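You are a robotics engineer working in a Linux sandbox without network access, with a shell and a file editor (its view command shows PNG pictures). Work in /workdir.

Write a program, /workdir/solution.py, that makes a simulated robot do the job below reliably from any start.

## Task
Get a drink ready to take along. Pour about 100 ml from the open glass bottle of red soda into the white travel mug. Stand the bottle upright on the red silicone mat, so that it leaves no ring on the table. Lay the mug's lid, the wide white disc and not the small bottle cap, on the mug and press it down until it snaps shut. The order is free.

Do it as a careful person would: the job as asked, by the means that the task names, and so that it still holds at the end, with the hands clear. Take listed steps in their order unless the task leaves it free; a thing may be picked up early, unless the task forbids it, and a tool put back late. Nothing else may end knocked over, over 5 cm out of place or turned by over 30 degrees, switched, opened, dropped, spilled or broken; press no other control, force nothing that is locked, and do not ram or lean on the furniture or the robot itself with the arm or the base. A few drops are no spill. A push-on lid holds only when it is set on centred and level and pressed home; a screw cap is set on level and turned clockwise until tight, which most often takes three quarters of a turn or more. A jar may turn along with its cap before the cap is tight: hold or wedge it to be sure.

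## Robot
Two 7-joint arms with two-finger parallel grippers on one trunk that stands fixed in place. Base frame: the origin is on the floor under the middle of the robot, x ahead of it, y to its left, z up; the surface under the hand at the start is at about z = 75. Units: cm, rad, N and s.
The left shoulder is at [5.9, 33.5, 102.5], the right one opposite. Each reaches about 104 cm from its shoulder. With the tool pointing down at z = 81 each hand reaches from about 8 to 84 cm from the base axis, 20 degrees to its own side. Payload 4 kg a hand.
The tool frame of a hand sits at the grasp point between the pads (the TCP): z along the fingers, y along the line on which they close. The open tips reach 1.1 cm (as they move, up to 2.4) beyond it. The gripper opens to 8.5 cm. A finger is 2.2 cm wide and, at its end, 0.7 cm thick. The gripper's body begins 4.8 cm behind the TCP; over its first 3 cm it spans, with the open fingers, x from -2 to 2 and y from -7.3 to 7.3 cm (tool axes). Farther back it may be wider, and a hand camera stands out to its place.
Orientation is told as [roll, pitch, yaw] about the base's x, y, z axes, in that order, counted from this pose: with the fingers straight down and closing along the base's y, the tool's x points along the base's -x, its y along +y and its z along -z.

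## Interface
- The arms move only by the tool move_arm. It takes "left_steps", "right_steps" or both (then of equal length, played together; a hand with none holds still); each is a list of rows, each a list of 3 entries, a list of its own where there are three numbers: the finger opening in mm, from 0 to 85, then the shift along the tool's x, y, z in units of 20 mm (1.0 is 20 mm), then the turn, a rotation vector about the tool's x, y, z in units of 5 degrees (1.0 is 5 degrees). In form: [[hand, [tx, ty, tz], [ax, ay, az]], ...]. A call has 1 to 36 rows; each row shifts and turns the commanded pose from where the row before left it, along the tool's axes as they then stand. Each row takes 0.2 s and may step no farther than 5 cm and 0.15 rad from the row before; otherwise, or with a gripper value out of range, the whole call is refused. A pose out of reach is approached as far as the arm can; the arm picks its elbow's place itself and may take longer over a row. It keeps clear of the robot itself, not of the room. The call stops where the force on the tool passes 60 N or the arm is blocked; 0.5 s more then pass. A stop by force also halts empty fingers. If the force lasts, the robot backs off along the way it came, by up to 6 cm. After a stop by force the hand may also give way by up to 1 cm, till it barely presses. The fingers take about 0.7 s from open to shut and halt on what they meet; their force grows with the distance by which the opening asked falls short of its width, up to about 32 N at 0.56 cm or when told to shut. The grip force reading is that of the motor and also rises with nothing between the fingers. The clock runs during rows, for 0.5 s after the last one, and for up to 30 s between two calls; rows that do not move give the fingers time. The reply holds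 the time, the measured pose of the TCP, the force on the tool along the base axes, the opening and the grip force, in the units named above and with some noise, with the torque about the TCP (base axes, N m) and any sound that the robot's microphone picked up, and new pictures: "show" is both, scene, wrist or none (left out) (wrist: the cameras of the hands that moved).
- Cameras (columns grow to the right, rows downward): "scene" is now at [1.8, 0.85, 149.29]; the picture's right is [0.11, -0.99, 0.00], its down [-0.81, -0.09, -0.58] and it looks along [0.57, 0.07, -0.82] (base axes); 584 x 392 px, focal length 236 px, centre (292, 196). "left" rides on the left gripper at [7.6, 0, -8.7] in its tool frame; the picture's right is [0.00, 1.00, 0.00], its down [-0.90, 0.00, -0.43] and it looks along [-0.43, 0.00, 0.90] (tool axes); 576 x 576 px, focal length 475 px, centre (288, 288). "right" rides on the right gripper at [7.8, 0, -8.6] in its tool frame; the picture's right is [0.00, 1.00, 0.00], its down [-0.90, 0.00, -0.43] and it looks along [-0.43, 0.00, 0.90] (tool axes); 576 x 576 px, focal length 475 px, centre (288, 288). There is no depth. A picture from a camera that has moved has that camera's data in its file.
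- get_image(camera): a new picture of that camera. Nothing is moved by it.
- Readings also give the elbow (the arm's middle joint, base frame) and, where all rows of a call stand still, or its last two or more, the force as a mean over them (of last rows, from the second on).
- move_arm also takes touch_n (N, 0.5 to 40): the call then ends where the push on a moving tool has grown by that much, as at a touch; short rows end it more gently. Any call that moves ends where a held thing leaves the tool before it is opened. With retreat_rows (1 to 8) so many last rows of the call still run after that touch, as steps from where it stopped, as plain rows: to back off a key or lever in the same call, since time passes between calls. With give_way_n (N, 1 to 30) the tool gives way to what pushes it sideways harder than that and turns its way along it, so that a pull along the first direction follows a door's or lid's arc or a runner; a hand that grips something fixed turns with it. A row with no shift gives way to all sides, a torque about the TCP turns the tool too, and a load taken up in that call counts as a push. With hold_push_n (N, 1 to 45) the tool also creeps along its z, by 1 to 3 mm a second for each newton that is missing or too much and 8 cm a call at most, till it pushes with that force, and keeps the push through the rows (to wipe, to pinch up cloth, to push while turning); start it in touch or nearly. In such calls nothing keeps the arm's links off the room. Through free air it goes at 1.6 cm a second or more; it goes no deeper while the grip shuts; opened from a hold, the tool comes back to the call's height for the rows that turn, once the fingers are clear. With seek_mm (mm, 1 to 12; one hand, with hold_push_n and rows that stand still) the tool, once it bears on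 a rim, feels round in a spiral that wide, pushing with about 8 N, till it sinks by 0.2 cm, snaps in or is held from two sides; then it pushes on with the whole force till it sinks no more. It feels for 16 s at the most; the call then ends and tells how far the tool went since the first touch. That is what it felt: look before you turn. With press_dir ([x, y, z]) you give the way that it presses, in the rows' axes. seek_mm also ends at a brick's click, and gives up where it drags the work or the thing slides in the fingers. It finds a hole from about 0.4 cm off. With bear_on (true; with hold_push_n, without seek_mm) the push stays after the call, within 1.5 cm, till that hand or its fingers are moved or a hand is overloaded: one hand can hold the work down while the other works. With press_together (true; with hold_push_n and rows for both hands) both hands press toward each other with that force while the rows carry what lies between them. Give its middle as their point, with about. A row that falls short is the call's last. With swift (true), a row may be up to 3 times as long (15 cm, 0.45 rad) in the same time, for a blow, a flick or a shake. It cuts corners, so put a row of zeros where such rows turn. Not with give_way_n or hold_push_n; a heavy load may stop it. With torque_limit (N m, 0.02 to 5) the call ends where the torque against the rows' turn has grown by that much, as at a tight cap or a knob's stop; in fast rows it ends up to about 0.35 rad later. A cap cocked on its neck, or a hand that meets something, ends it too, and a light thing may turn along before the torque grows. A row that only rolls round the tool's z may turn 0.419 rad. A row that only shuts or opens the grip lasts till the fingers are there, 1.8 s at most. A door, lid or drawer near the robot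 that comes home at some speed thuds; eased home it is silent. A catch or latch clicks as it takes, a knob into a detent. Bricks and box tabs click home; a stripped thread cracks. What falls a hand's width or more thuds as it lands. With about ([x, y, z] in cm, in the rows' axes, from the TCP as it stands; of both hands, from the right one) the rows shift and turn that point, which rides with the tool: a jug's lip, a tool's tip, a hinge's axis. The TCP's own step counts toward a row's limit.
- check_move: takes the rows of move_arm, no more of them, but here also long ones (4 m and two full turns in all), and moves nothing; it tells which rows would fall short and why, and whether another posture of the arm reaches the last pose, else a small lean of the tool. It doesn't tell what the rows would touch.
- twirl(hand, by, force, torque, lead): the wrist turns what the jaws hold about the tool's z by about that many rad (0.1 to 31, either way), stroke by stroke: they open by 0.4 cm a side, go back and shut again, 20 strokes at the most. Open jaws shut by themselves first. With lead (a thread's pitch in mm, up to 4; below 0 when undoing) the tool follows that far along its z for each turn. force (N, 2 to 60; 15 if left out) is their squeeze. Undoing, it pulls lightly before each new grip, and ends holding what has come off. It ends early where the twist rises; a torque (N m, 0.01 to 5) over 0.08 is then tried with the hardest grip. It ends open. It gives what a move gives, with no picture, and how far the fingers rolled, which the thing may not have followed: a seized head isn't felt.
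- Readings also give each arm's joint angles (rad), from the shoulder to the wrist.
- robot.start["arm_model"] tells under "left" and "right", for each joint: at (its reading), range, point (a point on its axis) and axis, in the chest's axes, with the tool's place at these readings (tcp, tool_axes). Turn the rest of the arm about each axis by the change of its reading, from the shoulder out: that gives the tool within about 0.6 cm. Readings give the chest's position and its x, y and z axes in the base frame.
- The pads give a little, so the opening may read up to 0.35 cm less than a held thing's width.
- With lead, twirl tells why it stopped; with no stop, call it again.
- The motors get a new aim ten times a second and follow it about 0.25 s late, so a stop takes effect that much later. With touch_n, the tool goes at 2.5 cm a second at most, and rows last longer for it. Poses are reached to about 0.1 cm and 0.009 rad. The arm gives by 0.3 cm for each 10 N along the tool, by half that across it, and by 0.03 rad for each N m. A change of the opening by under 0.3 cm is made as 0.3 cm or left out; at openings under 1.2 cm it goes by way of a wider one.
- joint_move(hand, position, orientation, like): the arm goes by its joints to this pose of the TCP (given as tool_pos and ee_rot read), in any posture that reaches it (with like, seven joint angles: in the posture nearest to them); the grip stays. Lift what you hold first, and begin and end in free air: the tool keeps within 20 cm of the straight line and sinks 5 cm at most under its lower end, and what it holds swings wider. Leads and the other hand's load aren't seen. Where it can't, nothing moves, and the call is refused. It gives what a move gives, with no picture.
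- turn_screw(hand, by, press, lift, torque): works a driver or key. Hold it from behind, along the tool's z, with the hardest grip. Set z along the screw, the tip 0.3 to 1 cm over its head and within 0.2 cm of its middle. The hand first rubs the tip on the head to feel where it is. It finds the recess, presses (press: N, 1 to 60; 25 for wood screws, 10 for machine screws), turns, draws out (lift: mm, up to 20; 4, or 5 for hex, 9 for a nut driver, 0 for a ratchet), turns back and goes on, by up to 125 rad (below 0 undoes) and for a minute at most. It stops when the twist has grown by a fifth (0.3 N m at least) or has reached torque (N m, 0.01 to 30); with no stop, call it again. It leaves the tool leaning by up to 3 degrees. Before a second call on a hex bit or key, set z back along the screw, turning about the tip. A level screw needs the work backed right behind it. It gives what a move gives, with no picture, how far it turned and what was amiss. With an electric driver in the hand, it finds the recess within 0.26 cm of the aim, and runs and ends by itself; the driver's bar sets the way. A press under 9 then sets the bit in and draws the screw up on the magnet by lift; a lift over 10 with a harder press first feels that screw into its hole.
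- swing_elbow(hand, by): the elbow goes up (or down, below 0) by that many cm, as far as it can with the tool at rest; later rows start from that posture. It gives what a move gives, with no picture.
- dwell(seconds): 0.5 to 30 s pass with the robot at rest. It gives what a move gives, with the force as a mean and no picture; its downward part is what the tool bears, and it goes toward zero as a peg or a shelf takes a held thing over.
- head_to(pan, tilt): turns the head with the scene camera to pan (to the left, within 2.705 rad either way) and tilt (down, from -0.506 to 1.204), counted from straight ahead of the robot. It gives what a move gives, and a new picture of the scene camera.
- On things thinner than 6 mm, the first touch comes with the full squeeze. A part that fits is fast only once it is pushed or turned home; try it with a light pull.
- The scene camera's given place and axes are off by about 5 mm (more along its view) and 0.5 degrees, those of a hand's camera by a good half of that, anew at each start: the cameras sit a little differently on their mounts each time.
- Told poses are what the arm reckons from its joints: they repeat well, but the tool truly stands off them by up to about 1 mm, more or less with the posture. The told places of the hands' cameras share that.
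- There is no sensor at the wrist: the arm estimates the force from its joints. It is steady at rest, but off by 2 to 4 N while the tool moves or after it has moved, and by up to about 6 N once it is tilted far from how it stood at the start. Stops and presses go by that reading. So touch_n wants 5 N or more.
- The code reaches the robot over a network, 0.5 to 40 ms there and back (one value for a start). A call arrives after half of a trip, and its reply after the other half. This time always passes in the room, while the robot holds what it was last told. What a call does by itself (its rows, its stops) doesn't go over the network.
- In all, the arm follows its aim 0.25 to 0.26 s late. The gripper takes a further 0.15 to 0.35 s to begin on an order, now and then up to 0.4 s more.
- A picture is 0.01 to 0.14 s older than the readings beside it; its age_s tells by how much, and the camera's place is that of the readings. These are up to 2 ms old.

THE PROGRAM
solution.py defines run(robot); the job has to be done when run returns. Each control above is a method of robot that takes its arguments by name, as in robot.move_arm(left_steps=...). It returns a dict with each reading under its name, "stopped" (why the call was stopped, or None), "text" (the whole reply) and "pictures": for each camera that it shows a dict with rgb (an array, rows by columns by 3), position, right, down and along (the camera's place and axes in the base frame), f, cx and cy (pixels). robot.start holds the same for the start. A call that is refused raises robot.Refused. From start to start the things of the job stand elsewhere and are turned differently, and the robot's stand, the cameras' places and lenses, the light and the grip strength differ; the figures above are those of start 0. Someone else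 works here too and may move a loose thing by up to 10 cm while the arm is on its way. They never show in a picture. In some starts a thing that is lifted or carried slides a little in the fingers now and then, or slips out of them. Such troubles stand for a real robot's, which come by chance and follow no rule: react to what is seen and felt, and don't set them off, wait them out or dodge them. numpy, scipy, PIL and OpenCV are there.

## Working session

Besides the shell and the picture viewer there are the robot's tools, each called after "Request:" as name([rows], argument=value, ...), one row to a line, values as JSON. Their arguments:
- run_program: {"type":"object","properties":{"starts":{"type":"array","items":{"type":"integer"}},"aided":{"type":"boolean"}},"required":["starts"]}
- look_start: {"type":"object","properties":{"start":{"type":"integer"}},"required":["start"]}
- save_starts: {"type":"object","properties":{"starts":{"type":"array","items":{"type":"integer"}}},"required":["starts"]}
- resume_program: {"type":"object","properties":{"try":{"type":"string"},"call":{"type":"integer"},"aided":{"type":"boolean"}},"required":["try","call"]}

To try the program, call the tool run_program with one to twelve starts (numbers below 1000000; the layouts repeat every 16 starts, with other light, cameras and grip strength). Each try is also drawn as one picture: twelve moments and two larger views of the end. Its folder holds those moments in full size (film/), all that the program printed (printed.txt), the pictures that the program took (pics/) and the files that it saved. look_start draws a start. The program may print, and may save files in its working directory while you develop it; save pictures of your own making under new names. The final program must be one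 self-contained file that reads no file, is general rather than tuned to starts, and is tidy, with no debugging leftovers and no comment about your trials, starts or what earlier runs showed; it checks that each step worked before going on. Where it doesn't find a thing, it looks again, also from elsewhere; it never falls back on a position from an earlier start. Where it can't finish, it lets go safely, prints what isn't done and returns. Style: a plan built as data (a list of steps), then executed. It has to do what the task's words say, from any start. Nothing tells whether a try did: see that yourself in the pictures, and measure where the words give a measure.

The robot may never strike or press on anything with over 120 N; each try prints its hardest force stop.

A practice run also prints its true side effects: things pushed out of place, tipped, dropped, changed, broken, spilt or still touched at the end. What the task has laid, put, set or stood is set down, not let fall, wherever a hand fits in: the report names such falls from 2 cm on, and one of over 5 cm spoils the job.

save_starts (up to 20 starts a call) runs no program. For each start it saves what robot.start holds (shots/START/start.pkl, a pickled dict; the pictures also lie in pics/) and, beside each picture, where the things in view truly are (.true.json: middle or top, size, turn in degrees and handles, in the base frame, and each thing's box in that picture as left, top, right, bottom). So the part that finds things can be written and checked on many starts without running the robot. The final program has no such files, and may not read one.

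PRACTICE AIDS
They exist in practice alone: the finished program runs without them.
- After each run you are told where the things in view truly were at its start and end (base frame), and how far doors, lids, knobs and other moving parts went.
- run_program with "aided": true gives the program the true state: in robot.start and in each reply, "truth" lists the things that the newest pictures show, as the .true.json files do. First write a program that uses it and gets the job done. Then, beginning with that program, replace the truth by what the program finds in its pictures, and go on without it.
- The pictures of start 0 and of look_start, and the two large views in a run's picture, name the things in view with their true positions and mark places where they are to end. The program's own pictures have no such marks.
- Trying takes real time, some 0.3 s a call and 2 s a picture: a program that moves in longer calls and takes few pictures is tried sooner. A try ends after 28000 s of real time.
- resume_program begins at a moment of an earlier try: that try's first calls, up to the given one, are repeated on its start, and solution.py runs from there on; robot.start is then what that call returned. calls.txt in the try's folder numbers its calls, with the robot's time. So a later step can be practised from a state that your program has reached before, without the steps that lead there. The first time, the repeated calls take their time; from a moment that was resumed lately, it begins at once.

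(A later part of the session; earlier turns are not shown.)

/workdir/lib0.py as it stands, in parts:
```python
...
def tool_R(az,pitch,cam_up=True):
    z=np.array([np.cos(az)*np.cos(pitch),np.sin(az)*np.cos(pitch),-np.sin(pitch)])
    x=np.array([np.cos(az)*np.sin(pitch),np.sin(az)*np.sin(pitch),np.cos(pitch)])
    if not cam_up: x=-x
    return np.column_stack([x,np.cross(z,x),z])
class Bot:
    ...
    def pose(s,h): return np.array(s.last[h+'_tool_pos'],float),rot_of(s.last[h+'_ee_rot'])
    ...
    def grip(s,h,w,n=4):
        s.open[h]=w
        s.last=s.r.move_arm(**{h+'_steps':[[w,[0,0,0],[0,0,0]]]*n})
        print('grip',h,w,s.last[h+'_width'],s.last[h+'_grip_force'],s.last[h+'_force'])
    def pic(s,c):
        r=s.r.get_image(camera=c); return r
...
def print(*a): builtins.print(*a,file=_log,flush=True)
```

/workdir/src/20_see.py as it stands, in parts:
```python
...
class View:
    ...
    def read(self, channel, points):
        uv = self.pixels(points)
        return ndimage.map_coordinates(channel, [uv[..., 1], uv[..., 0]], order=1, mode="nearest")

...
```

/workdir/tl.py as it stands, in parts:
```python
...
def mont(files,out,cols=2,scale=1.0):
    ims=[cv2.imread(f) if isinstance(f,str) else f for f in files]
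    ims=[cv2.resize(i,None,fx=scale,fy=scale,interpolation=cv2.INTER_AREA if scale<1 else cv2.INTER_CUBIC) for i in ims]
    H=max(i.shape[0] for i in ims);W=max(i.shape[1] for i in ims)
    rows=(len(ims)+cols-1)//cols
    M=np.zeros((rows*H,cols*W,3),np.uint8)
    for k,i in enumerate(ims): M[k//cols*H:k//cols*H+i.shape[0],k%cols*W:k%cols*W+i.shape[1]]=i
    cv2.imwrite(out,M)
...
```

```bash
cd /workdir && tail -32 runs/003_start1/calls.txt | cut -c1-170; tail -42 runs/003_start1/printed.txt | cut -c1-330; cat runs/003_start1/log.txt 2>/dev/null | tail -5 | cut -c1-300
```

```text
111 166.5 s move_arm
112 166.6 s get_image
113 168.9 s move_arm
114 170.6 s move_arm
115 172.5 s move_arm
116 172.6 s get_image
117 175.1 s move_arm
118 177.8 s move_arm
119 177.8 s get_image
120 179.3 s move_arm
121 179.3 s get_image
122 182.7 s move_arm
123 183.5 s move_arm
124 185.2 s move_arm
125 185.2 s get_image
126 186.8 s move_arm
127 186.8 s get_image
128 189.1 s move_arm
129 189.1 s get_image
130 190.0 s move_arm
131 190.0 s get_image
132 192.6 s move_arm
133 192.6 s get_image
134 194.4 s move_arm
135 195.3 s move_arm
136 195.3 s get_image
137 197.7 s move_arm
138 198.4 s move_arm
139 200.5 s move_arm
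140 204.1 s move_arm
141 206.0 s move_arm
142 206.0 s get_image
left_grip_force: 0.1
left_joint angles: [-1.112, 1.103, -0.517, 1.223, 2.447, -1.974, -0.894]
left_elbow: [22.01, 66.8, 121.69]
right_tool_pos: [54.01, -7.21, 91.02]
right_ee_rot: [0.0, -0.005, 1.395]
right_force: [-0.8, -0.7, 2.1]
right_ft_torque: [0.31, -0.08, 0.09]
right_width: 0.0
right_grip_force: 32.9
right_joint angles: [0.414, 0.674, -0.131, 1.347, 0.087, 1.122, -2.302]
right_elbow: [30.18, -23.0, 135.4]
right joints allow a turn about the tool's z of: [1.396, -6.109]
chest position: [-0.0, -0.02, 102.46]
chest axes: [[1.0, 0.0, 0.0], [0.0, 1.0, 0.0], [0.0, 0.0, 1.0]]
head pan, tilt: [0.002, 0.899]
stopped in row 8 (right hand): the force on the tool changed by as much as was asked; the commanded pose now lies on the row's line, as far along as the tool got
clock: 204.1
left_tool_pos: [45.01, 47.96, 103.88]
left_ee_rot: [-0.948, 1.571, 0.637]
left_force: [-3.0, -5.1, 0.8]
left_mean force: [-2.99, -5.08, 0.8]
left_ft_torque: [0.26, -0.16, 0.48]
left_width: 8.5
left_grip_force: 0.0
left_joint angles: [-1.112, 1.103, -0.517, 1.223, 2.447, -1.974, -0.894]
left_elbow: [22.01, 66.8, 121.69]
right_tool_pos: [54.11, -7.13, 90.88]
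right_ee_rot: [-0.012, -0.007, 1.392]
right_force: [-8.0, -3.6, 34.7]
right_mean force: [-7.17, -3.38, 30.42]
right_ft_torque: [-0.22, 0.09, 0.07]
right_width: 0.0
right_grip_force: 32.8
right_joint angles: [0.422, 0.674, -0.124, 1.353, 0.089, 1.108, -2.306]
right_elbow: [30.08, -22.79, 135.41]
right joints allow a turn about the tool's z of: [1.571, -6.109]
chest position: [-0.07, 0.01, 102.48]
chest axes: [[1.0, 0.0, 0.0008], [0.0, 1.0, 0.0], [-0.0008, 0.0, 1.0]]
head pan, tilt: [0.002, 0.899]
heard: snap
go right [ 54.   -7.2 100. ] err [ 0.05 -0.23 -2.31] 0.016 F [-0.4, -0.4, 1.0] q [0.421, 0.614, -0.115, 1.227, 0.063, 1.302, -2.281] el [28.31, -23.58, 136.9] None t 206.0
[{'name': 'cranberry soda bottle', 'centre': [47.9, 30.2, 86.0], 'size': [6.1, 6.1, 21.2], 'yaw': 98.0, 'tilt': 0, 'foot_top_z': [75.4, 96.6]}, {'name': 'white travel mug', 'centre': [54.0, -7.2, 81.3], 'size': [7.0, 6.8, 12.5], 'yaw': -165.0, 'tilt': 0, 'foot_top_z': [75.0, 87.5]}, {'name': 'silicone iron rest', 'centre': [50.0
```

```bash
cd /workdir && cat > e6.py <<'E'
D=np.radians
def run(robot):
    b=Bot(robot); b.open['right']=0
    M=np.array([54,-7.2]); RD=tool_R(D(80),D(90),False)
    def tr(tag):
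        T=b.pic('right')['truth']
        builtins.print(tag,[(t['name'][:5],t['centre'],t.get('tilt')) for t in T if 'mug' in t['name']])
        return {t['name']:t for t in T}
    def go(*a,**k):
        b.go('right',*a,**k)
    for d in (0.8,0.6,0.45,0.3,0.2,0.1):
        P=M+d*RD[:2,1]
        go(np.r_[P,91],RD); go(np.r_[P,91],RD); T=tr('hover %.2f'%d)
        go(np.r_[P,87],RD,step=0.2,touch_n=6); z=b.pose('right')[0][2]
        b.grip('right',85); go(np.r_[P,95],RD); T=tr('laid z%.2f'%z)
        b.grip('right',0); go(np.r_[M,92],RD); go(np.r_[M,88],RD,step=0.2,touch_n=6); z=b.pose('right')[0][2]
        b.last=robot.move_arm(right_steps=[[0,[0,0,0],[0,0,0]]]*15,hold_push_n=35)
        snap='snap' in b.last['text']
        builtins.print('touch',z,'pressed',b.pose('right')[0][2],b.last['right_force'],snap)
        go(np.r_[M,96],RD); go(np.r_[M,96],RD); b.grip('right',85); T=tr('after')
        if snap: break
        L=np.array(T['mug lid']['centre'])
        go(L+[0,0,1.25],RD,step=1); b.grip('right',0); go(L+[0,0,3.5],RD,step=1)
E
cat lib0.py e6.py > solution.py
```

```text
(no output)
```

Request:
resume_program(try="runs/003_start1", call=129, aided=true)

```text
start 1: the program ran to its end; ended at 343 s after 108 calls; force stops 0; side effects: flask was pushed out of place; flask/cap is still touched; picture: runs/007_start1/film.png
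truly, at the start (base frame, cm): cranberry soda bottle middle [70.5, 4.9, 85.6], turned 74.0 degrees; white travel mug middle [54.0, -7.2, 81.3], turned -165.0 degrees; silicone iron rest middle [50.0, 30.0, 75.2], turned 180.0 degrees
truly, at the end (base frame, cm): cranberry soda bottle middle [47.9, 30.2, 86.0], turned 98.0 degrees; white travel mug middle [54.5, -7.0, 83.5], turned -166.0 degrees; silicone iron rest middle [50.0, 30.0, 75.2], turned 180.0 degrees; mug lid middle [54.1, -7.1, 90.3], turned 179.0 degrees; bottle cap middle [50.0, -20.0, 75.6], turned 180.0 degrees; dial middle [65.0, 13.0, 79.8], turned to 0.0 degrees (shut 0.0, open 355.0); kitchen timer middle [65.0, 13.0, 76.7], turned -90.0 degrees; nozzle cap middle [83.9, -1.8, 85.0], turned 180.0 degrees; small painted cloth middle [73.5, -26.2, 75.1], its own corners [[87.5, -20.5, 75.0], [63.0, -15.3, 75.1], [59.5, -31.9, 75.0], [84.0, -37.1, 75.0]], 100% lying open; white squeeze bottle middle [83.9, -1.8, 79.4], turned 180.0 degrees; bottle cap middle [82.3, 13.6, 94.5], turned 170.0 degrees; green soda bottle middle [82.3, 13.6, 84.9], turned 170.0 degrees; forest practice board middle [70.5, 50.0, 75.3], turned -90.0 degrees; blue brush middle [69.9, -39.5, 75.3], turned 7.0 degrees; spare palette middle [70.5, 28.5, 75.8], turned 180.0 degrees; broad brown brush middle [70.0, -43.4, 75.6], turned 0.0 degrees
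truly, parts that move: dial turns from 0 (shut) to 355 (open) degrees: 0 at the start, 0 to 0 on the way, 0 at the end
hover 0.80 [('white', [54.0, -7.2, 81.3], 0), ('mug l', [53.3, -7.0, 89.6], 0)]
laid z89.33 [('white', [54.0, -7.2, 81.3], 0), ('mug l', [53.2, -7.0, 88.0], 0)]
touch 90.86 pressed 90.83 [-7.4, -4.7, 35.0] False
after [('white', [54.0, -7.2, 81.3], 0), ('mug l', [53.4, -6.9, 88.0], 0)]
hover 0.60 [('white', [54.0, -7.2, 81.3], 0), ('mug l', [53.4, -7.2, 89.8], 1)]
laid z89.23 [('white', [54.0, -7.2, 81.3], 0), ('mug l', [53.3, -7.1, 88.0], 0)]
touch 90.88 pressed 90.86 [-7.5, -4.1, 34.9] False
after [('white', [54.1, -7.2, 81.3], 0), ('mug l', [53.4, -7.0, 88.0], 0)]
hover 0.45 [('white', [54.1, -7.2, 81.3], 0), ('mug l', [53.6, -7.1, 89.8], 0)]
laid z89.26 [('white', [54.1, -7.2, 81.3], 0), ('mug l', [53.5, -7.1, 88.0], 0)]
touch 90.87 pressed 90.85 [-8.7, -3.7, 34.5] False
after [('white', [54.1, -7.1, 81.3], 0), ('mug l', [53.6, -7.0, 88.0], 0)]
hover 0.30 [('white', [54.1, -7.1, 81.3], 0), ('mug l', [53.6, -7.1, 89.6], 1)]
laid z89.33 [('white', [54.1, -7.1, 81.3], 0), ('mug l', [53.7, -7.1, 88.0], 0)]
touch 90.88 pressed 90.85 [-6.8, -3.7, 34.9] False
after [('white', [54.1, -7.1, 81.3], 0), ('mug l', [53.8, -7.1, 88.0], 0)]
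hover 0.20 [('white', [54.1, -7.1, 81.3], 0), ('mug l', [53.8, -7.2, 89.7], 0)]
laid z89.28 [('white', [54.1, -7.1, 81.3], 0), ('mug l', [53.7, -7.2, 88.0], 0)]
touch 90.89 pressed 90.84 [-9.2, -5.0, 34.3] False
after [('white', [54.2, -7.1, 81.3], 0), ('mug l', [53.8, -7.1, 88.0], 0)]
hover 0.10 [('white', [54.2, -7.1, 83.1], 0), ('mug l', [53.9, -7.1, 89.8], 0)]
laid z89.22 [('white', [54.3, -7.1, 81.3], 0), ('mug l', [54.0, -7.1, 88.0], 0)]
touch 90.87 pressed 90.86 [-9.3, -4.0, 34.5] False
after [('white', [54.3, -7.1, 81.3], 0), ('mug l', [54.0, -7.1, 88.0], 0)]
```

```bash
cd /workdir && python - <<'E'
s=open('e6.py').read()
s=s.replace("    b=Bot(robot); b.open['right']=0\n","""    class W:
        def __getattr__(s,n):
            f=getattr(robot,n)
            if not callable(f): return f
            def g(*a,**k):
                r=f(*a,**k)
                for l in r['text'].split('\\n'):
                    if 'heard' in l: builtins.print('   ',n,[x for x in k if 'steps' not in x],l,r['right_force'])
                return r
            return g
    b=Bot(W()); b.open['right']=0
""").replace("b.last=robot.move_arm","b.last=b.r.move_arm").replace("(0.8,0.6,0.45,0.3,0.2,0.1)","(0.45,0.35,0.3,0.25,0.2,0.15,0.1)")
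s=s.replace("        if snap: break\n","        if snap or T['white travel mug']['centre'][2]>81.5: break\n")
open('e6.py','w').write(s)
E
cat lib0.py e6.py > solution.py; cat runs/007_start1/log.txt | cut -c1-120 | tail -34
```

```text
go right [54.  -7.2 96. ] err [-0.11 -0.07 -2.24] 0.01 F [-0.9, -0.2, -0.1] q [0.466, 0.648, -0.04, 1.295, 0.023, 1.21, 
go right [54.  -7.2 96. ] err [ 0.01  0.02 -0.03] 0.005 F [-1.3, 0.0, 0.8] q [0.471, 0.628, -0.038, 1.255, 0.024, 1.262,
grip right 85 8.5 0.1 [-0.9, 0.1, 0.5]
go right [53.8 -7.1 89.2] err [-0.11 -0.03 -0.07] 0.006 F [-1.0, -0.2, 0.7] q [0.48, 0.688, -0.026, 1.377, 0.019, 1.08, 
grip right 0 7.0 41.9 [-2.0, -0.9, -0.1]
go right [53.8 -7.1 91.5] err [-0.01 -0.02 -0.01] 0.005 F [-0.8, -0.2, -2.1] q [0.482, 0.663, -0.024, 1.34, 0.017, 1.14,
go right [53.8 -7.2 91. ] err [ 0.04 -0.02 -0.02] 0.008 F [-1.4, -0.1, -0.4] q [0.475, 0.667, -0.026, 1.354, 0.01, 1.119
go right [53.8 -7.2 91. ] err [ 0.02 -0.    0.  ] 0.004 F [-1.8, -0.4, -0.8] q [0.482, 0.668, -0.021, 1.349, 0.016, 1.12
go right [53.8 -7.2 87. ] err [-0.06 -0.02  2.28] 0.007 F [-0.3, -0.1, 1.0] q [0.469, 0.688, -0.044, 1.375, 0.033, 1.084
grip right 85 8.5 0.1 [-0.4, 0.0, 0.7]
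go right [53.8 -7.2 95. ] err [ 0.06  0.04 -0.04] 0.005 F [-0.2, -0.2, -0.3] q [0.475, 0.63, -0.035, 1.286, 0.023, 1.223
grip right 0 0.0 34.8 [-0.5, 0.2, 0.0]
go right [54.  -7.2 92. ] err [-0.01 -0.02  0.03] 0.004 F [-1.4, 0.7, 0.1] q [0.475, 0.658, -0.03, 1.333, 0.021, 1.148, 
go right [54.  -7.2 88. ] err [-0.03  0.    2.89] 0.006 F [-2.5, -1.3, 1.1] q [0.475, 0.67, -0.03, 1.349, 0.021, 1.121, 
go right [54.  -7.2 96. ] err [-0.11 -0.05 -2.14] 0.009 F [-2.0, 0.8, -0.4] q [0.476, 0.646, -0.019, 1.293, 0.005, 1.211
go right [54.  -7.2 96. ] err [ 0.03 -0.01 -0.08] 0.007 F [-1.8, 0.3, -0.7] q [0.48, 0.627, -0.014, 1.258, 0.005, 1.258,
grip right 85 8.5 0.0 [-1.9, 0.1, -0.5]
go right [53.8 -7.1 89.2] err [-0.01 -0.01 -0.01] 0.008 F [-0.1, -1.8, -0.2] q [0.494, 0.689, -0.005, 1.37, 0.009, 1.087
grip right 0 7.0 42.4 [-1.1, -1.4, -0.3]
go right [53.8 -7.1 91.5] err [-0.06 -0.01  0.02] 0.005 F [-2.5, 0.7, -6.0] q [0.49, 0.658, -0.005, 1.347, -0.002, 1.133
go right [53.9 -7.2 91. ] err [ 0.03 -0.03 -0.02] 0.006 F [-3.2, 1.3, -2.7] q [0.487, 0.667, -0.003, 1.353, -0.002, 1.12
go right [53.9 -7.2 91. ] err [-0.  0.  0.] 0.009 F [-1.5, 0.4, -2.0] q [0.496, 0.67, 0.002, 1.346, 0.002, 1.129, -2.246
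go right [53.9 -7.2 87. ] err [ 0.02 -0.03  2.22] 0.006 F [-1.0, 0.3, -2.5] q [0.485, 0.689, -0.017, 1.374, 0.019, 1.08,
grip right 85 8.5 0.2 [-1.1, 0.4, -0.4]
go right [53.9 -7.2 95. ] err [-0.    0.   -0.03] 0.004 F [-2.3, 0.1, -1.1] q [0.483, 0.628, -0.014, 1.288, 0.007, 1.223
grip right 0 0.0 33.5 [-2.5, 0.1, -0.6]
go right [54.  -7.2 92. ] err [-0.03 -0.03  0.  ] 0.004 F [-1.0, -0.6, 0.4] q [0.483, 0.656, -0.01, 1.335, 0.003, 1.147,
go right [54.  -7.2 88. ] err [ 0.01 -0.03  2.87] 0.004 F [-1.7, -0.2, 0.9] q [0.485, 0.668, -0.007, 1.351, 0.003, 1.119
go right [54.  -7.2 96. ] err [-0.08  0.   -2.27] 0.019 F [-2.1, -0.1, 0.5] q [0.49, 0.654, 0.002, 1.281, -0.005, 1.225,
go right [54.  -7.2 96. ] err [0.03 0.01 0.06] 0.007 F [-0.9, -1.0, -1.5] q [0.492, 0.621, 0.005, 1.262, -0.007, 1.255, 
grip right 85 8.5 0.0 [-1.2, -0.1, -1.5]
go right [54.  -7.1 89.2] err [-0.02  0.   -0.09] 0.005 F [-0.1, -0.3, 0.6] q [0.504, 0.691, 0.017, 1.368, -0.009, 1.086
grip right 0 7.0 42.5 [0.4, 0.5, 0.6]
go right [54.  -7.1 91.5] err [ 0.05 -0.04 -0.01] 0.006 F [0.7, -0.4, -3.0] q [0.503, 0.661, 0.019, 1.344, -0.012, 1.129
```

Request:
resume_program(try="runs/003_start1", call=129, aided=true)

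```text
start 1: the program ran to its end; ended at 366 s after 126 calls; force stops 0; side effects: flask was pushed out of place; flask/cap is still touched; picture: runs/008_start1/film.png
truly, at the start (base frame, cm): cranberry soda bottle middle [70.5, 4.9, 85.6], turned 74.0 degrees; white travel mug middle [54.0, -7.2, 81.3], turned -165.0 degrees; silicone iron rest middle [50.0, 30.0, 75.2], turned 180.0 degrees
truly, at the end (base frame, cm): cranberry soda bottle middle [47.9, 30.2, 86.0], turned 98.0 degrees; white travel mug middle [54.2, -7.4, 83.4], turned -166.0 degrees; silicone iron rest middle [50.0, 30.0, 75.2], turned 180.0 degrees; mug lid middle [53.9, -7.3, 90.2], turned 178.0 degrees; bottle cap middle [50.0, -20.0, 75.6], turned 180.0 degrees; dial middle [65.0, 13.0, 79.8], turned to 0.0 degrees (shut 0.0, open 355.0); kitchen timer middle [65.0, 13.0, 76.7], turned -90.0 degrees; nozzle cap middle [83.9, -1.8, 85.0], turned 180.0 degrees; small painted cloth middle [73.5, -26.2, 75.1], its own corners [[87.5, -20.5, 75.0], [63.0, -15.3, 75.1], [59.5, -31.9, 75.0], [84.0, -37.1, 75.0]], 100% lying open; white squeeze bottle middle [83.9, -1.8, 79.4], turned 180.0 degrees; bottle cap middle [82.3, 13.6, 94.5], turned 170.0 degrees; green soda bottle middle [82.3, 13.6, 84.9], turned 170.0 degrees; spare water cup middle [87.5, -16.5, 78.7], turned -160.0 degrees; forest practice board middle [70.5, 50.0, 75.3], turned -90.0 degrees; blue brush middle [69.9, -39.5, 75.3], turned 7.0 degrees; broad brown brush middle [70.0, -43.4, 75.6], turned 0.0 degrees
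truly, parts that move: dial turns from 0 (shut) to 355 (open) degrees: 0 at the start, 0 to 0 on the way, 0 at the end
hover 0.45 [('white', [54.0, -7.2, 81.3], 0), ('mug l', [53.5, -7.2, 89.8], 0)]
laid z89.32 [('white', [54.0, -7.2, 81.3], 0), ('mug l', [53.5, -7.2, 88.0], 0)]
touch 90.86 pressed 90.86 [-7.4, -5.1, 34.1] False
after [('white', [54.0, -7.2, 81.3], 0), ('mug l', [53.6, -7.1, 88.0], 0)]
hover 0.35 [('white', [54.0, -7.2, 81.3], 0), ('mug l', [53.6, -7.2, 89.7], 1)]
laid z89.27 [('white', [54.0, -7.2, 81.3], 0), ('mug l', [53.6, -7.2, 88.0], 0)]
touch 90.86 pressed 90.85 [-6.1, -4.2, 35.1] False
after [('white', [54.1, -7.1, 81.3], 0), ('mug l', [53.7, -7.1, 88.0], 0)]
hover 0.30 [('white', [54.1, -7.1, 81.3], 0), ('mug l', [53.7, -7.2, 89.8], 0)]
laid z89.23 [('white', [54.1, -7.1, 81.3], 0), ('mug l', [53.7, -7.1, 88.0], 0)]
touch 90.86 pressed 90.84 [-6.7, -3.4, 34.9] False
    move_arm [] heard: snap [-2.5, 0.2, -0.3]
after [('white', [54.1, -7.1, 81.3], 0), ('mug l', [53.8, -7.1, 88.0], 0)]
hover 0.25 [('white', [54.1, -7.2, 83.1], 0), ('mug l', [53.8, -7.2, 89.9], 0)]
laid z89.21 [('white', [54.1, -7.2, 81.3], 0), ('mug l', [53.8, -7.2, 88.0], 0)]
touch 90.87 pressed 90.85 [-8.5, -3.9, 35.6] False
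after [('white', [54.2, -7.2, 81.3], 0), ('mug l', [53.8, -7.1, 88.0], 0)]
hover 0.20 [('white', [54.2, -7.2, 82.8], 1), ('mug l', [53.8, -7.1, 89.6], 1)]
laid z89.41 [('white', [54.1, -7.2, 81.3], 0), ('mug l', [53.7, -7.1, 88.0], 0)]
touch 90.89 pressed 90.85 [-8.2, -5.0, 34.2] False
after [('white', [54.1, -7.2, 81.3], 0), ('mug l', [53.8, -7.1, 88.0], 0)]
hover 0.15 [('white', [54.2, -7.2, 82.9], 0), ('mug l', [53.9, -7.2, 89.7], 0)]
laid z89.31 [('white', [54.0, -7.2, 81.3], 0), ('mug l', [53.7, -7.2, 88.0], 0)]
touch 90.86 pressed 90.88 [-8.0, -3.1, 34.6] False
after [('white', [54.1, -7.2, 81.3], 0), ('mug l', [53.7, -7.2, 88.0], 0)]
hover 0.10 [('white', [54.2, -7.3, 83.0], 0), ('mug l', [53.8, -7.2, 89.7], 0)]
laid z89.27 [('white', [54.2, -7.4, 81.3], 0), ('mug l', [53.8, -7.4, 88.0], 0)]
touch 90.86 pressed 90.86 [-8.3, -5.8, 35.8] False
after [('white', [54.2, -7.4, 81.3], 0), ('mug l', [53.9, -7.3, 88.0], 0)]
```

```bash
cd /workdir && ls runs/003_start1/pics | grep png | tr '\n' ' '; echo; ls runs/004_start3/pics | grep png | tr '\n' ' '; cat e3.py; python -c "
from tl import *
import glob
F=sorted(glob.glob('runs/003_start1/pics/*right.png'))[-9:]
print(F)
mont(F,'/tmp/a.png',3,1.0)
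"
```

```text
000_left.png 000_right.png 000_scene.png 005_scene.png 007_right.png 010_right.png 013_right.png 016_right.png 019_right.png 024_right.png 025_scene.png 030_right.png 035_left.png 037_left.png 042_left.png 045_left.png 047_scene.png 051_right.png 053_right.png 054_scene.png 059_right.png 064_right.png 068_right.png 073_right.png 078_right.png 083_right.png 087_right.png 092_right.png 093_left.png 094_scene.png 098_right.png 103_right.png 108_right.png 109_left.png 110_scene.png 114_right.png 119_right.png 124_right.png 127_right.png 131_left.png 136_left.png 140_right.png 142_right.png 146_right.png 148_right.png 151_right.png 153_right.png 155_right.png 158_right.png 165_right.png 
000_left.png 000_right.png 000_scene.png 005_scene.png 007_right.png 009_right.png 011_right.png 021_right.png 031_left.png 033_left.png 037_left.png 043_left.png 053_right.png 057_right.png 060_right.png 068_right.png D=np.radians
S=np.array([5.9,-33.5,102.5])
def run(robot):
    b=Bot(robot); T={}
    def upd(r):
        for t in r.get('truth') or []: T[t['name']]=t
        return r
    def pic(c): return upd(b.pic(c))
    def c(n): return np.array(T[n]['centre'])
    def rel(h,n,tag):
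        upd(b.last); t=T[n]
        print('REL',tag,n,np.round(c(n)-b.pose(h)[0],2),'tilt',t['tilt'],'w',b.last[h+'_width'],b.last[h+'_grip_force'],'t',b.last['clock'],b.last['stopped'] or '',[l for l in b.last['text'].split('\n') if 'heard' in l])
    upd(robot.start)
    def jm(h,p,R,like):
        b.last=robot.joint_move(hand=h,position=list(p),orientation=list(rpy_of(R)),like=like)
        print('jm',h,b.last[h+'_tool_pos'],b.last[h+'_joint angles'],b.last[h+'_force'],b.last['stopped'],b.last['clock'])
    jm('left',[42,46,106],tool_R(D(-70),0),[-0.7,0.7,0.0,1.9,2.1,-1.5,-0.5])
    jm('right',[36,-36,114],tool_R(D(30),D(90),False),[0,0.1,0,1.5,0,1.5,-2.5])
    r=upd(robot.head_to(pan=0.0,tilt=0.9))
    BN='cranberry soda bottle'
    B=c(BN); M=c('white travel mug'); mat=c('silicone iron rest')
    azr=lambda p:np.arctan2(p[1]-S[1],p[0]-S[0])+D(20)
    wd=lambda p,R:np.linalg.norm(p-31*R[:,2]-S)
    place=mat[:2]+[-2,0]; zg=94.9
    W=[np.r_[B[:2],zg],np.r_[B[:2]-[3,0],zg+14.5],np.r_[place,zg+14.5],np.r_[place,zg+.4]]
    for pitch in (70,60,50,40,35):
        if max(wd(p,tool_R(azr(p),D(pitch),False)) for p in W)<70.5: break
    Rs=[tool_R(azr(p),D(pitch),False) for p in W]
    b.go('right',W[0]-Rs[0][:,2]*18,Rs[0]); pic('right')
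    b.go('right',W[0]-Rs[0][:,2]*8,Rs[0]); pic('right')
    B=c(BN); W[0][:2]=B[:2]; W[1][:2]=B[:2]-[3,0]
    b.go('right',W[0],Rs[0],step=1.5); pic('right'); rel('right',BN,'open')
    b.grip('right',0); rel('right',BN,'shut')
    for dz in (1,2,4,8):
        b.go('right',W[0]+[0,0,dz],step=0.7); rel('right',BN,'up%d'%dz)
    b.go('right',W[1],step=2.5); rel('right',BN,'top'); b.go('right',W[2],Rs[2],step=3); rel('right',BN,'over'); pic('right')
    b.go('right',W[3]+[0,0,4],step=2.5); rel('right',BN,'low')
    b.go('right',W[3]-[0,0,1],step=0.25,touch_n=8); rel('right',BN,'down')
    b.grip('right',85); rel('right',BN,'free')
    b.go('right',W[3]-Rs[3][:,2]*12); 
    b.go('right',[40,-30,114],tool_R(D(60),D(90),False))
    RL=tool_R(D(-75),0); hg=8.5
    G=np.r_[place,75.4+hg]
    b.go('left',G-RL[:,2]*14+[0,0,5],RL); pic('left')
    G[:2]=c(BN)[:2]
    b.go('left',G-RL[:,2]*8,RL); pic('left')
    b.go('left',G,step=1.5); b.grip('left',0); pic('left'); rel('left',BN,'shut')
    for dz in (2,5,9):
        b.go('left',G+[0,0,dz],step=0.7); rel('left',BN,'up%d'%dz)
    M=c('white travel mug')
    b.go('left',np.r_[M[0]-11,M[1],G[2]+9],tool_R(D(-90),0),step=3); rel('left',BN,'mug'); pic('left')
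    b.go('left',G+[0,0,9],RL,step=3); rel('left',BN,'back'); b.go('left',G+[0,0,3],step=2); rel('left',BN,'low')
    b.go('left',G-[0,0,1],step=0.25,touch_n=8); rel('left',BN,'down'); b.grip('left',85)
    b.go('left',G-RL[:,2]*10,step=2); b.go('left',[42,46,106],tool_R(D(-70),0))
    L=np.r_[mat[:2]+[-8,-25],75]; LN='mug lid'
    RD=tool_R(D(80),D(90),False)
    b.go('right',L+[0,0,20],RD); pic('right')
    L[:2]=c(LN)[:2]
    b.go('right',L+[0,0,15],RD); b.go('right',L+[0,0,4],RD); pic('right')
    b.go('right',L+[0,0,1.75],step=0.7); b.grip('right',0); pic('right'); rel('right',LN,'shut')
    for dz in (4,10,20):
        b.go('right',L+[0,0,dz]); rel('right',LN,'up')
    b.go('right',L+[10,-10,20]); rel('right',LN,'side'); b.go('right',L+[0,0,20]); rel('right',LN,'back'); pic('right')
    b.go('right',L+[0,0,1.9]); b.grip('right',85); b.go('right',L+[0,0,15])
['runs/003_start1/pics/140_right.png', 'runs/003_start1/pics/142_right.png', 'runs/003_start1/pics/146_right.png', 'runs/003_start1/pics/148_right.png', 'runs/003_start1/pics/151_right.png', 'runs/003_start1/pics/153_right.png', 'runs/003_start1/pics/155_right.png', 'runs/003_start1/pics/158_right.png', 'runs/003_start1/pics/165_right.png']
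```

View /tmp/a.png

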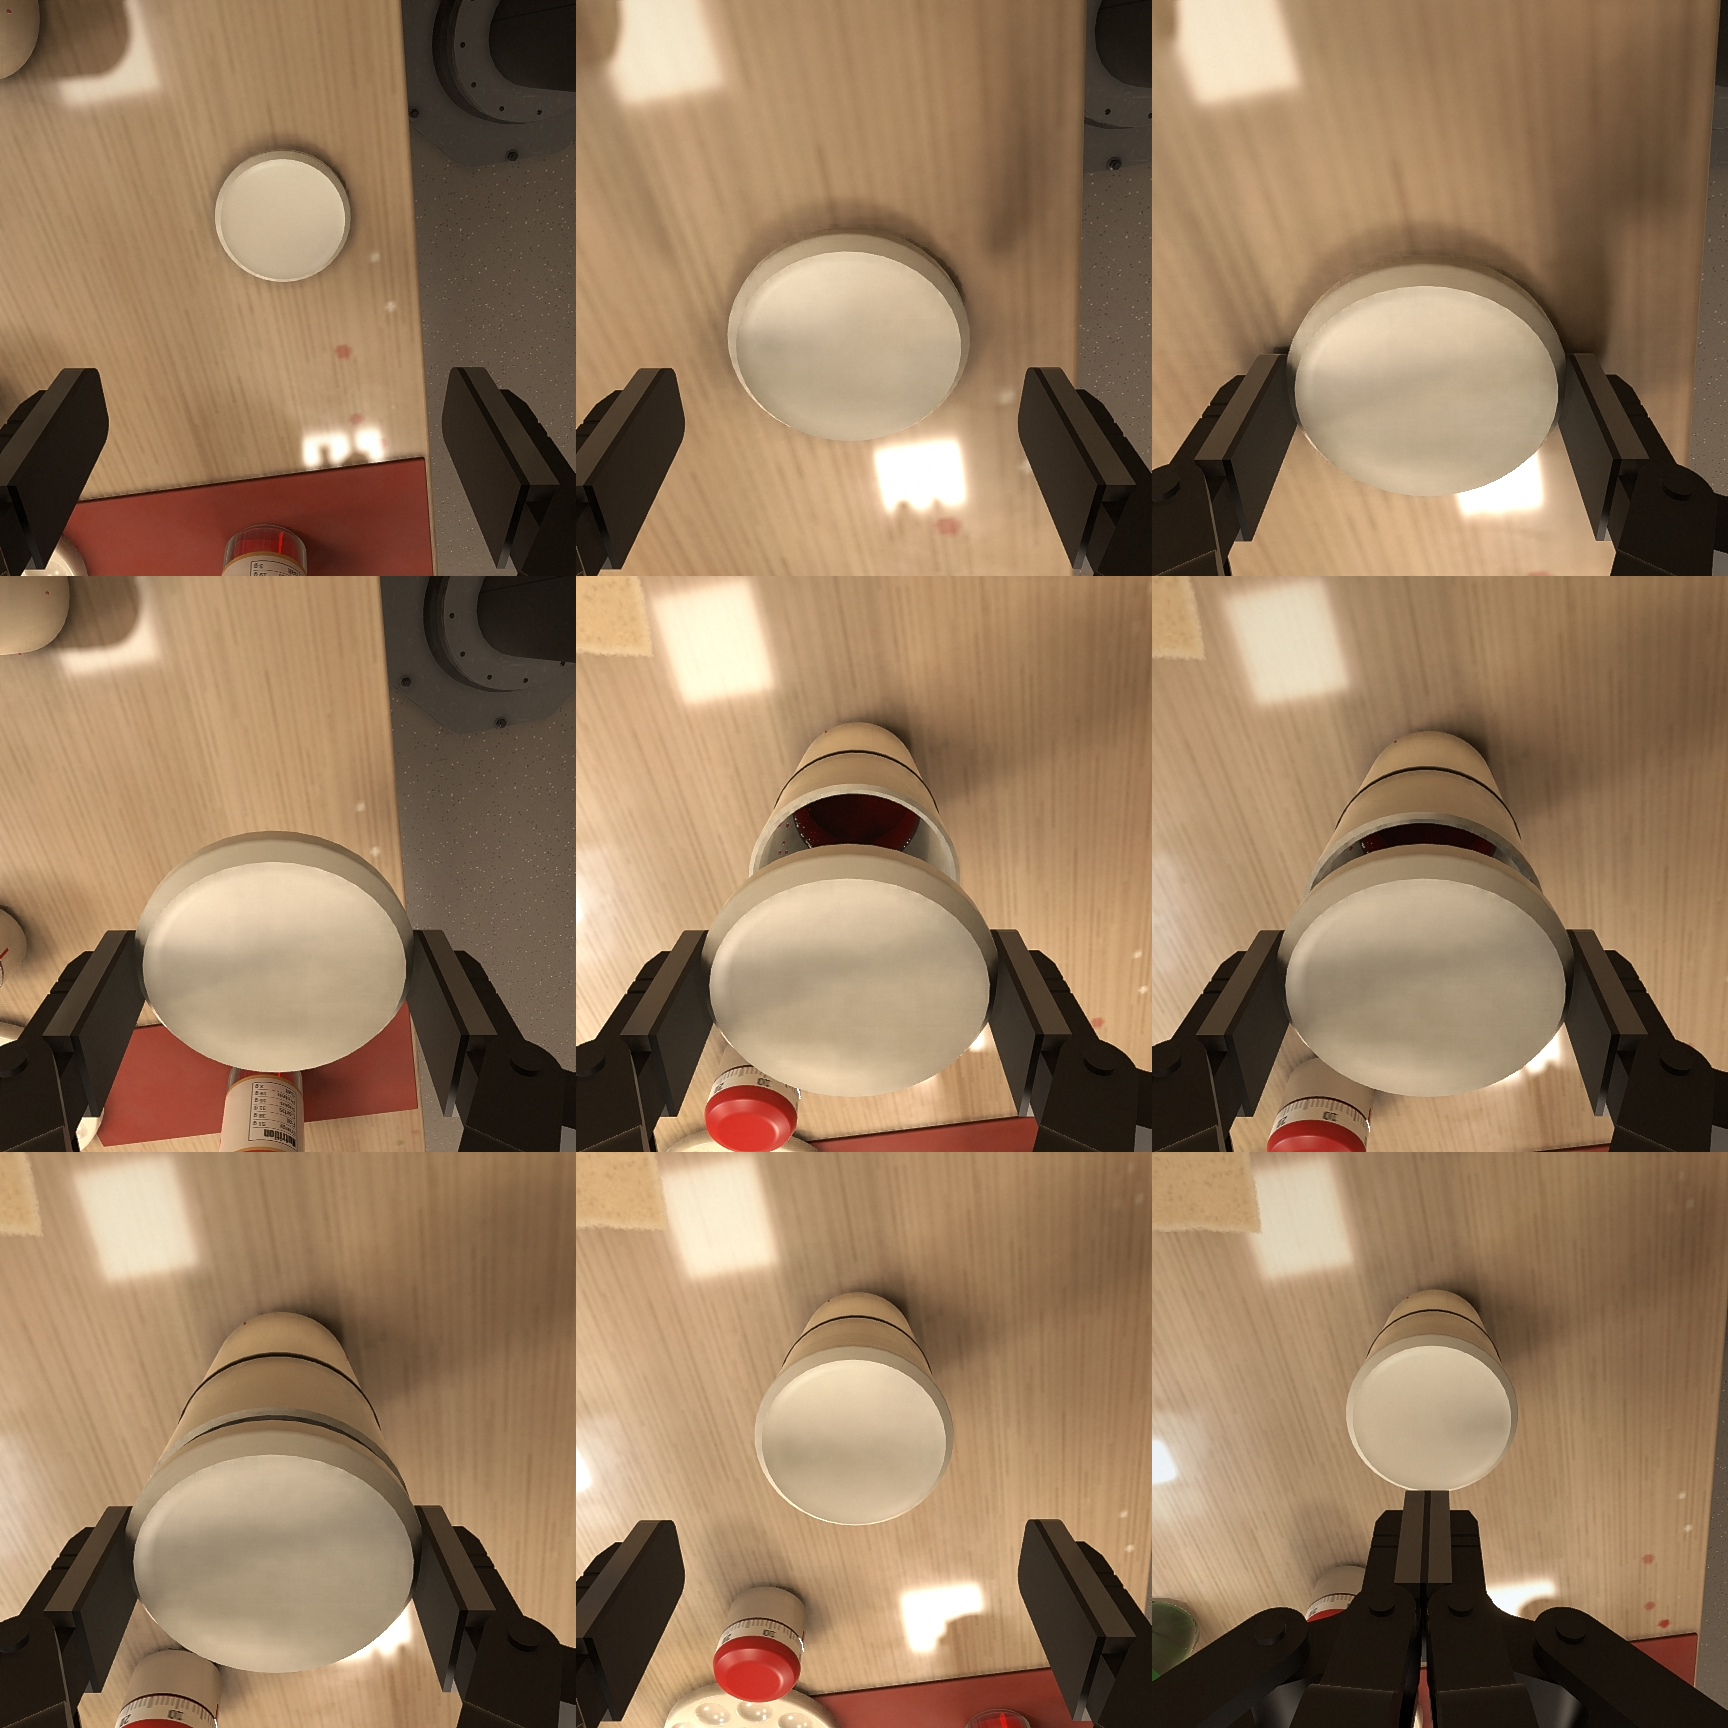

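```bash
cd /workdir && for s in 0 2 3 4 5 6; do echo S$s; grep -h REL runs/004_start$s/{log.txt,printed.txt} 2>/dev/null | sed 's/cranberry soda bottle/B/; s/mug lid/L/' | cut -c5-110 | awk '!/ B /||/shut|top|over|mug|back|low|up9/' ; done | head -120; python -c "
from tl import *
import glob
F=[]
for s in (3,5,6): F+=sorted(glob.glob(f'runs/004_start{s}/pics/*left.png'))[1:5]
mont(F,'/tmp/a.png',4,0.8)
"
```

```text
S0
shut B [-0.01  0.05 -9.27] tilt 0 w 2.69 31.6 t 23.0  []
top B [ 0.02  0.02 -9.28] tilt 0 w 2.69 31.4 t 30.7  []
over B [ 0.    0.07 -9.32] tilt 0 w 2.69 31.9 t 34.9  []
low B [-0.06  0.14 -9.23] tilt 0 w 2.69 31.9 t 36.2  []
down B [-0.02  0.03 -9.28] tilt 0 w 2.69 31.7 t 40.9 stopped in row 21 (right hand): the force on the tool
shut B [ 0.08 -0.16  2.11] tilt 0 w 5.95 31.7 t 53.6  []
up9 B [ 0.06 -0.11  2.13] tilt 0 w 5.95 31.8 t 58.0  []
mug B [-0.02 -0.17  2.13] tilt 0 w 5.95 32.0 t 59.6  []
back B [ 0.08 -0.07  2.12] tilt 1 w 5.95 32.1 t 61.4  []
low B [ 0.09 -0.06  2.11] tilt 1 w 5.95 31.6 t 62.5  []
down B [ 0.07 -0.09  2.11] tilt 0 w 5.95 31.8 t 66.0 stopped in row 15 (left hand): the force on the tool 
shut L [-0.06  0.04 -1.23] tilt 0 w 7.01 31.7 t 79.7  []
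up L [-0.06  0.02 -1.25] tilt 0 w 7.01 31.6 t 80.5  []
up L [-0.03  0.05 -1.27] tilt 0 w 7.01 31.9 t 81.4  []
up L [-0.04  0.08 -1.25] tilt 0 w 7.01 31.8 t 82.6  []
side L [-0.07  0.03 -1.19] tilt 0 w 7.01 32.0 t 83.9  []
back L [-0.03  0.   -1.17] tilt 0 w 7.01 31.6 t 85.2  []
S2
shut B [-0.04  0.01 -9.47] tilt 0 w 2.73 31.4 t 34.4  []
top B [ 0.02  0.02 -9.41] tilt 0 w 2.73 31.9 t 40.7  []
over B [-0.05 -0.12 -9.46] tilt 0 w 2.73 31.4 t 44.4  []
low B [-0.05 -0.17 -9.42] tilt 1 w 2.73 32.0 t 45.8  []
down B [-0.05 -0.15 -9.46] tilt 1 w 2.73 31.7 t 50.2 stopped in row 19 (right hand): the force on the tool
shut B [0.04 0.06 1.98] tilt 0 w 5.91 31.0 t 63.5  []
up9 B [-0.08  0.05  2.02] tilt 0 w 5.91 31.5 t 67.9  []
mug B [0.01 0.07 2.1 ] tilt 1 w 5.91 31.4 t 71.2  []
back B [-0.03 -0.02  2.01] tilt 1 w 5.91 31.8 t 74.8  []
low B [0.08 0.09 2.01] tilt 1 w 5.91 31.4 t 76.1  []
down B [0.03 0.08 1.98] tilt 1 w 5.91 31.5 t 79.5 stopped in row 14 (left hand): the force on the tool cha
shut L [-0.01 -0.09 -1.18] tilt 0 w 6.99 31.4 t 94.1  []
up L [ 0.01 -0.08 -1.19] tilt 0 w 6.99 31.6 t 94.8  []
up L [ 0.01 -0.06 -1.16] tilt 0 w 6.99 32.0 t 95.9  []
up L [-0.01 -0.05 -1.22] tilt 0 w 6.99 31.9 t 97.1  []
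side L [ 0.01 -0.06 -1.23] tilt 0 w 6.99 31.6 t 98.4  []
back L [-0.02 -0.1  -1.2 ] tilt 0 w 6.99 31.3 t 99.7  []
S3
shut B [-0.04  0.03 -9.27] tilt 0 w 2.81 35.5 t 35.0  []
top B [ 0.03 -0.04 -9.36] tilt 1 w 2.77 36.1 t 40.9  []
over B [ 0.05  0.22 -9.81] tilt 2 w 2.74 35.9 t 44.3  []
low B [  0.1    0.11 -10.38] tilt 1 w 2.66 35.6 t 45.9  []
down B [  0.     0.03 -10.43] tilt 1 w 2.66 36.0 t 49.8 stopped in row 17 (right hand): the force on the t
shut B [ 0.05 -0.01  2.06] tilt 0 w 6.05 35.7 t 63.5  []
up9 B [ 0.03 -0.12  2.05] tilt 0 w 6.05 35.2 t 67.9  []
mug B [ 0.05 -0.12  2.09] tilt 0 w 6.05 35.5 t 70.8  []
back B [0.01 0.1  1.69] tilt 1 w 5.87 30.2 t 73.8  []
low B [-0.04  0.1   1.64] tilt 1 w 5.87 30.4 t 75.1  []
down B [-0.05  0.03  1.65] tilt 1 w 5.87 30.2 t 78.4 stopped in row 14 (left hand): the force on the tool 
shut L [-0.02 -0.04 -1.3 ] tilt 0 w 6.98 35.9 t 93.7  []
up L [-0.02  0.04 -1.27] tilt 0 w 6.98 35.3 t 94.5  []
up L [-0.02 -0.01 -0.79] tilt 0 w 6.98 34.2 t 95.6  []
up L [ 0.03  0.04 -0.78] tilt 0 w 6.98 33.9 t 97.4  []
side L [-0.05 -0.04 -0.34] tilt 0 w 6.95 34.0 t 99.5  []
back L [ 0.04 -0.01 -0.39] tilt 0 w 6.95 34.0 t 101.6  []
S4
shut B [-0.05 -0.09 -9.32] tilt 0 w 2.75 27.7 t 37.5  []
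top B [-0.05 -0.01 -9.29] tilt 0 w 2.75 27.8 t 43.4  []
over B [ 0.01  0.09 -9.33] tilt 1 w 2.75 27.7 t 46.6  []
low B [ 0.08  0.01 -9.3 ] tilt 0 w 2.75 27.5 t 48.0  []
down B [ 0.04 -0.1  -9.35] tilt 0 w 2.75 28.3 t 52.5 stopped in row 20 (right hand): the force on the tool
shut B [ 0.   -0.16  2.03] tilt 0 w 5.91 27.9 t 65.0  []
up9 B [ 0.04 -0.11  2.03] tilt 0 w 5.91 27.2 t 69.4  []
mug B [-0.04 -0.13  1.99] tilt 1 w 5.91 27.1 t 72.4  []
back B [ 0.01 -0.15  2.05] tilt 0 w 5.91 27.1 t 75.5  []
low B [ 0.01 -0.16  2.09] tilt 0 w 5.89 28.1 t 77.6  []
down B [ 0.02 -0.13  2.01] tilt 0 w 5.89 27.5 t 81.2 stopped in row 16 (left hand): the force on the tool 
shut L [-0.05 -0.04 -1.31] tilt 0 w 6.99 28.2 t 95.0  []
up L [ 0.   -0.1  -1.31] tilt 0 w 6.99 27.8 t 95.8  []
up L [ 0.01 -0.04 -1.28] tilt 0 w 6.99 27.9 t 96.7  []
up L [-0.07 -0.04 -1.33] tilt 0 w 6.99 28.0 t 97.8  []
side L [-0.06 -0.01 -1.32] tilt 0 w 6.99 27.1 t 99.1  []
back L [-0.05 -0.06 -1.28] tilt 0 w 6.99 27.6 t 100.4  []
S5
shut B [-0.01 -0.01 -9.39] tilt 0 w 2.75 31.1 t 34.8  []
top B [ 0.01 -0.06 -9.41] tilt 0 w 2.75 30.5 t 40.9  []
over B [ 0.06 -0.04 -9.86] tilt 0 w 2.73 30.2 t 43.9  []
low B [-0.04 -0.08 -9.82] tilt 0 w 2.73 31.3 t 45.5  []
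down B [ 0.01 -0.12 -9.83] tilt 0 w 2.73 30.7 t 49.8 stopped in row 19 (right hand): the force on the tool
shut B [ 0.09 -0.01  2.1 ] tilt 0 w 6.01 30.9 t 63.2  []
up9 B [ 0.08 -0.03  2.13] tilt 0 w 6.01 31.5 t 67.7  []
mug B [ 0.07 -0.09  2.01] tilt 0 w 5.88 27.8 t 70.2  []
back B [0.06 0.06 1.49] tilt 1 w 5.88 27.5 t 73.0  []
low B [ 0.04 -0.01  1.57] tilt 1 w 5.88 26.9 t 74.5  []
down B [ 0.03 -0.02  1.49] tilt 1 w 5.88 27.2 t 77.5 stopped in row 12 (left hand): the force on the tool 
shut L [-0.01  0.09 -1.25] tilt 0 w 6.99 30.6 t 91.2  []
up L [ 0.02  0.09 -1.26] tilt 0 w 6.99 30.3 t 92.0  []
up L [ 0.03  0.03 -8.21] tilt 0 w 5.67 1.6 t 92.8 stopped in row 2 (right hand): the held thing left the t
up L [ 1.000e-02  6.000e-02 -1.957e+01] tilt 0 w 0.0 25.2 t 93.9  []
side L [-10.02  10.16 -19.4 ] tilt 0 w 0.0 25.6 t 95.3  []
back L [  0.06   0.02 -19.46] tilt 0 w 0.0 25.3 t 96.6  []
S6
shut B [-0.09 -0.1  -9.26] tilt 0 w 2.83 24.6 t 24.1  []
top B [-0.08 -0.08 -9.24] tilt 0 w 2.83 24.7 t 29.9  []
over B [ 0.04 -0.07 -9.45] tilt 1 w 2.75 24.9 t 33.1  []
low B [ 0.01 -0.07 -9.38] tilt 1 w 2.75 24.4 t 34.6  []
down B [ 0.01 -0.05 -9.45] tilt 1 w 2.75 24.5 t 38.9 stopped in row 19 (right hand): the force on the tool
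shut B [-0.02 -0.04  2.11] tilt 0 w 5.97 24.3 t 52.0  []
up9 B [-0.04 -0.05  2.16] tilt 0 w 5.97 25.3 t 56.4  []
mug B [0.01 0.14 1.56] tilt 2 w 5.87 22.5 t 58.5  []
back B [-0.09  0.17  0.81] tilt 3 w 5.83 22.7 t 60.4  []
low B [-0.05  0.19  0.84] tilt 3 w 5.83 22.9 t 61.5  []
down B [-0.11  0.17  0.77] tilt 3 w 5.83 23.1 t 63.8 stopped in row 9 (left hand): the force on the tool c
shut L [-0.11  0.01 -1.23] tilt 0 w 6.99 24.3 t 77.5  []
up L [-0.07  0.02 -1.23] tilt 0 w 6.99 24.6 t 79.0  []
up L [-0.03  0.01 -1.17] tilt 0 w 6.99 24.6 t 80.0  []
up L [-0.02 -0.02 -1.29] tilt 0 w 6.99 24.7 t 81.1  []
side L [-0.01  0.08 -1.22] tilt 0 w 6.99 24.4 t 82.4  []
back L [  3.56  -3.42 -19.51] tilt 0 w 0.0 2.4 t 83.9 stopped in row 4 (right hand): the held thing left t
```

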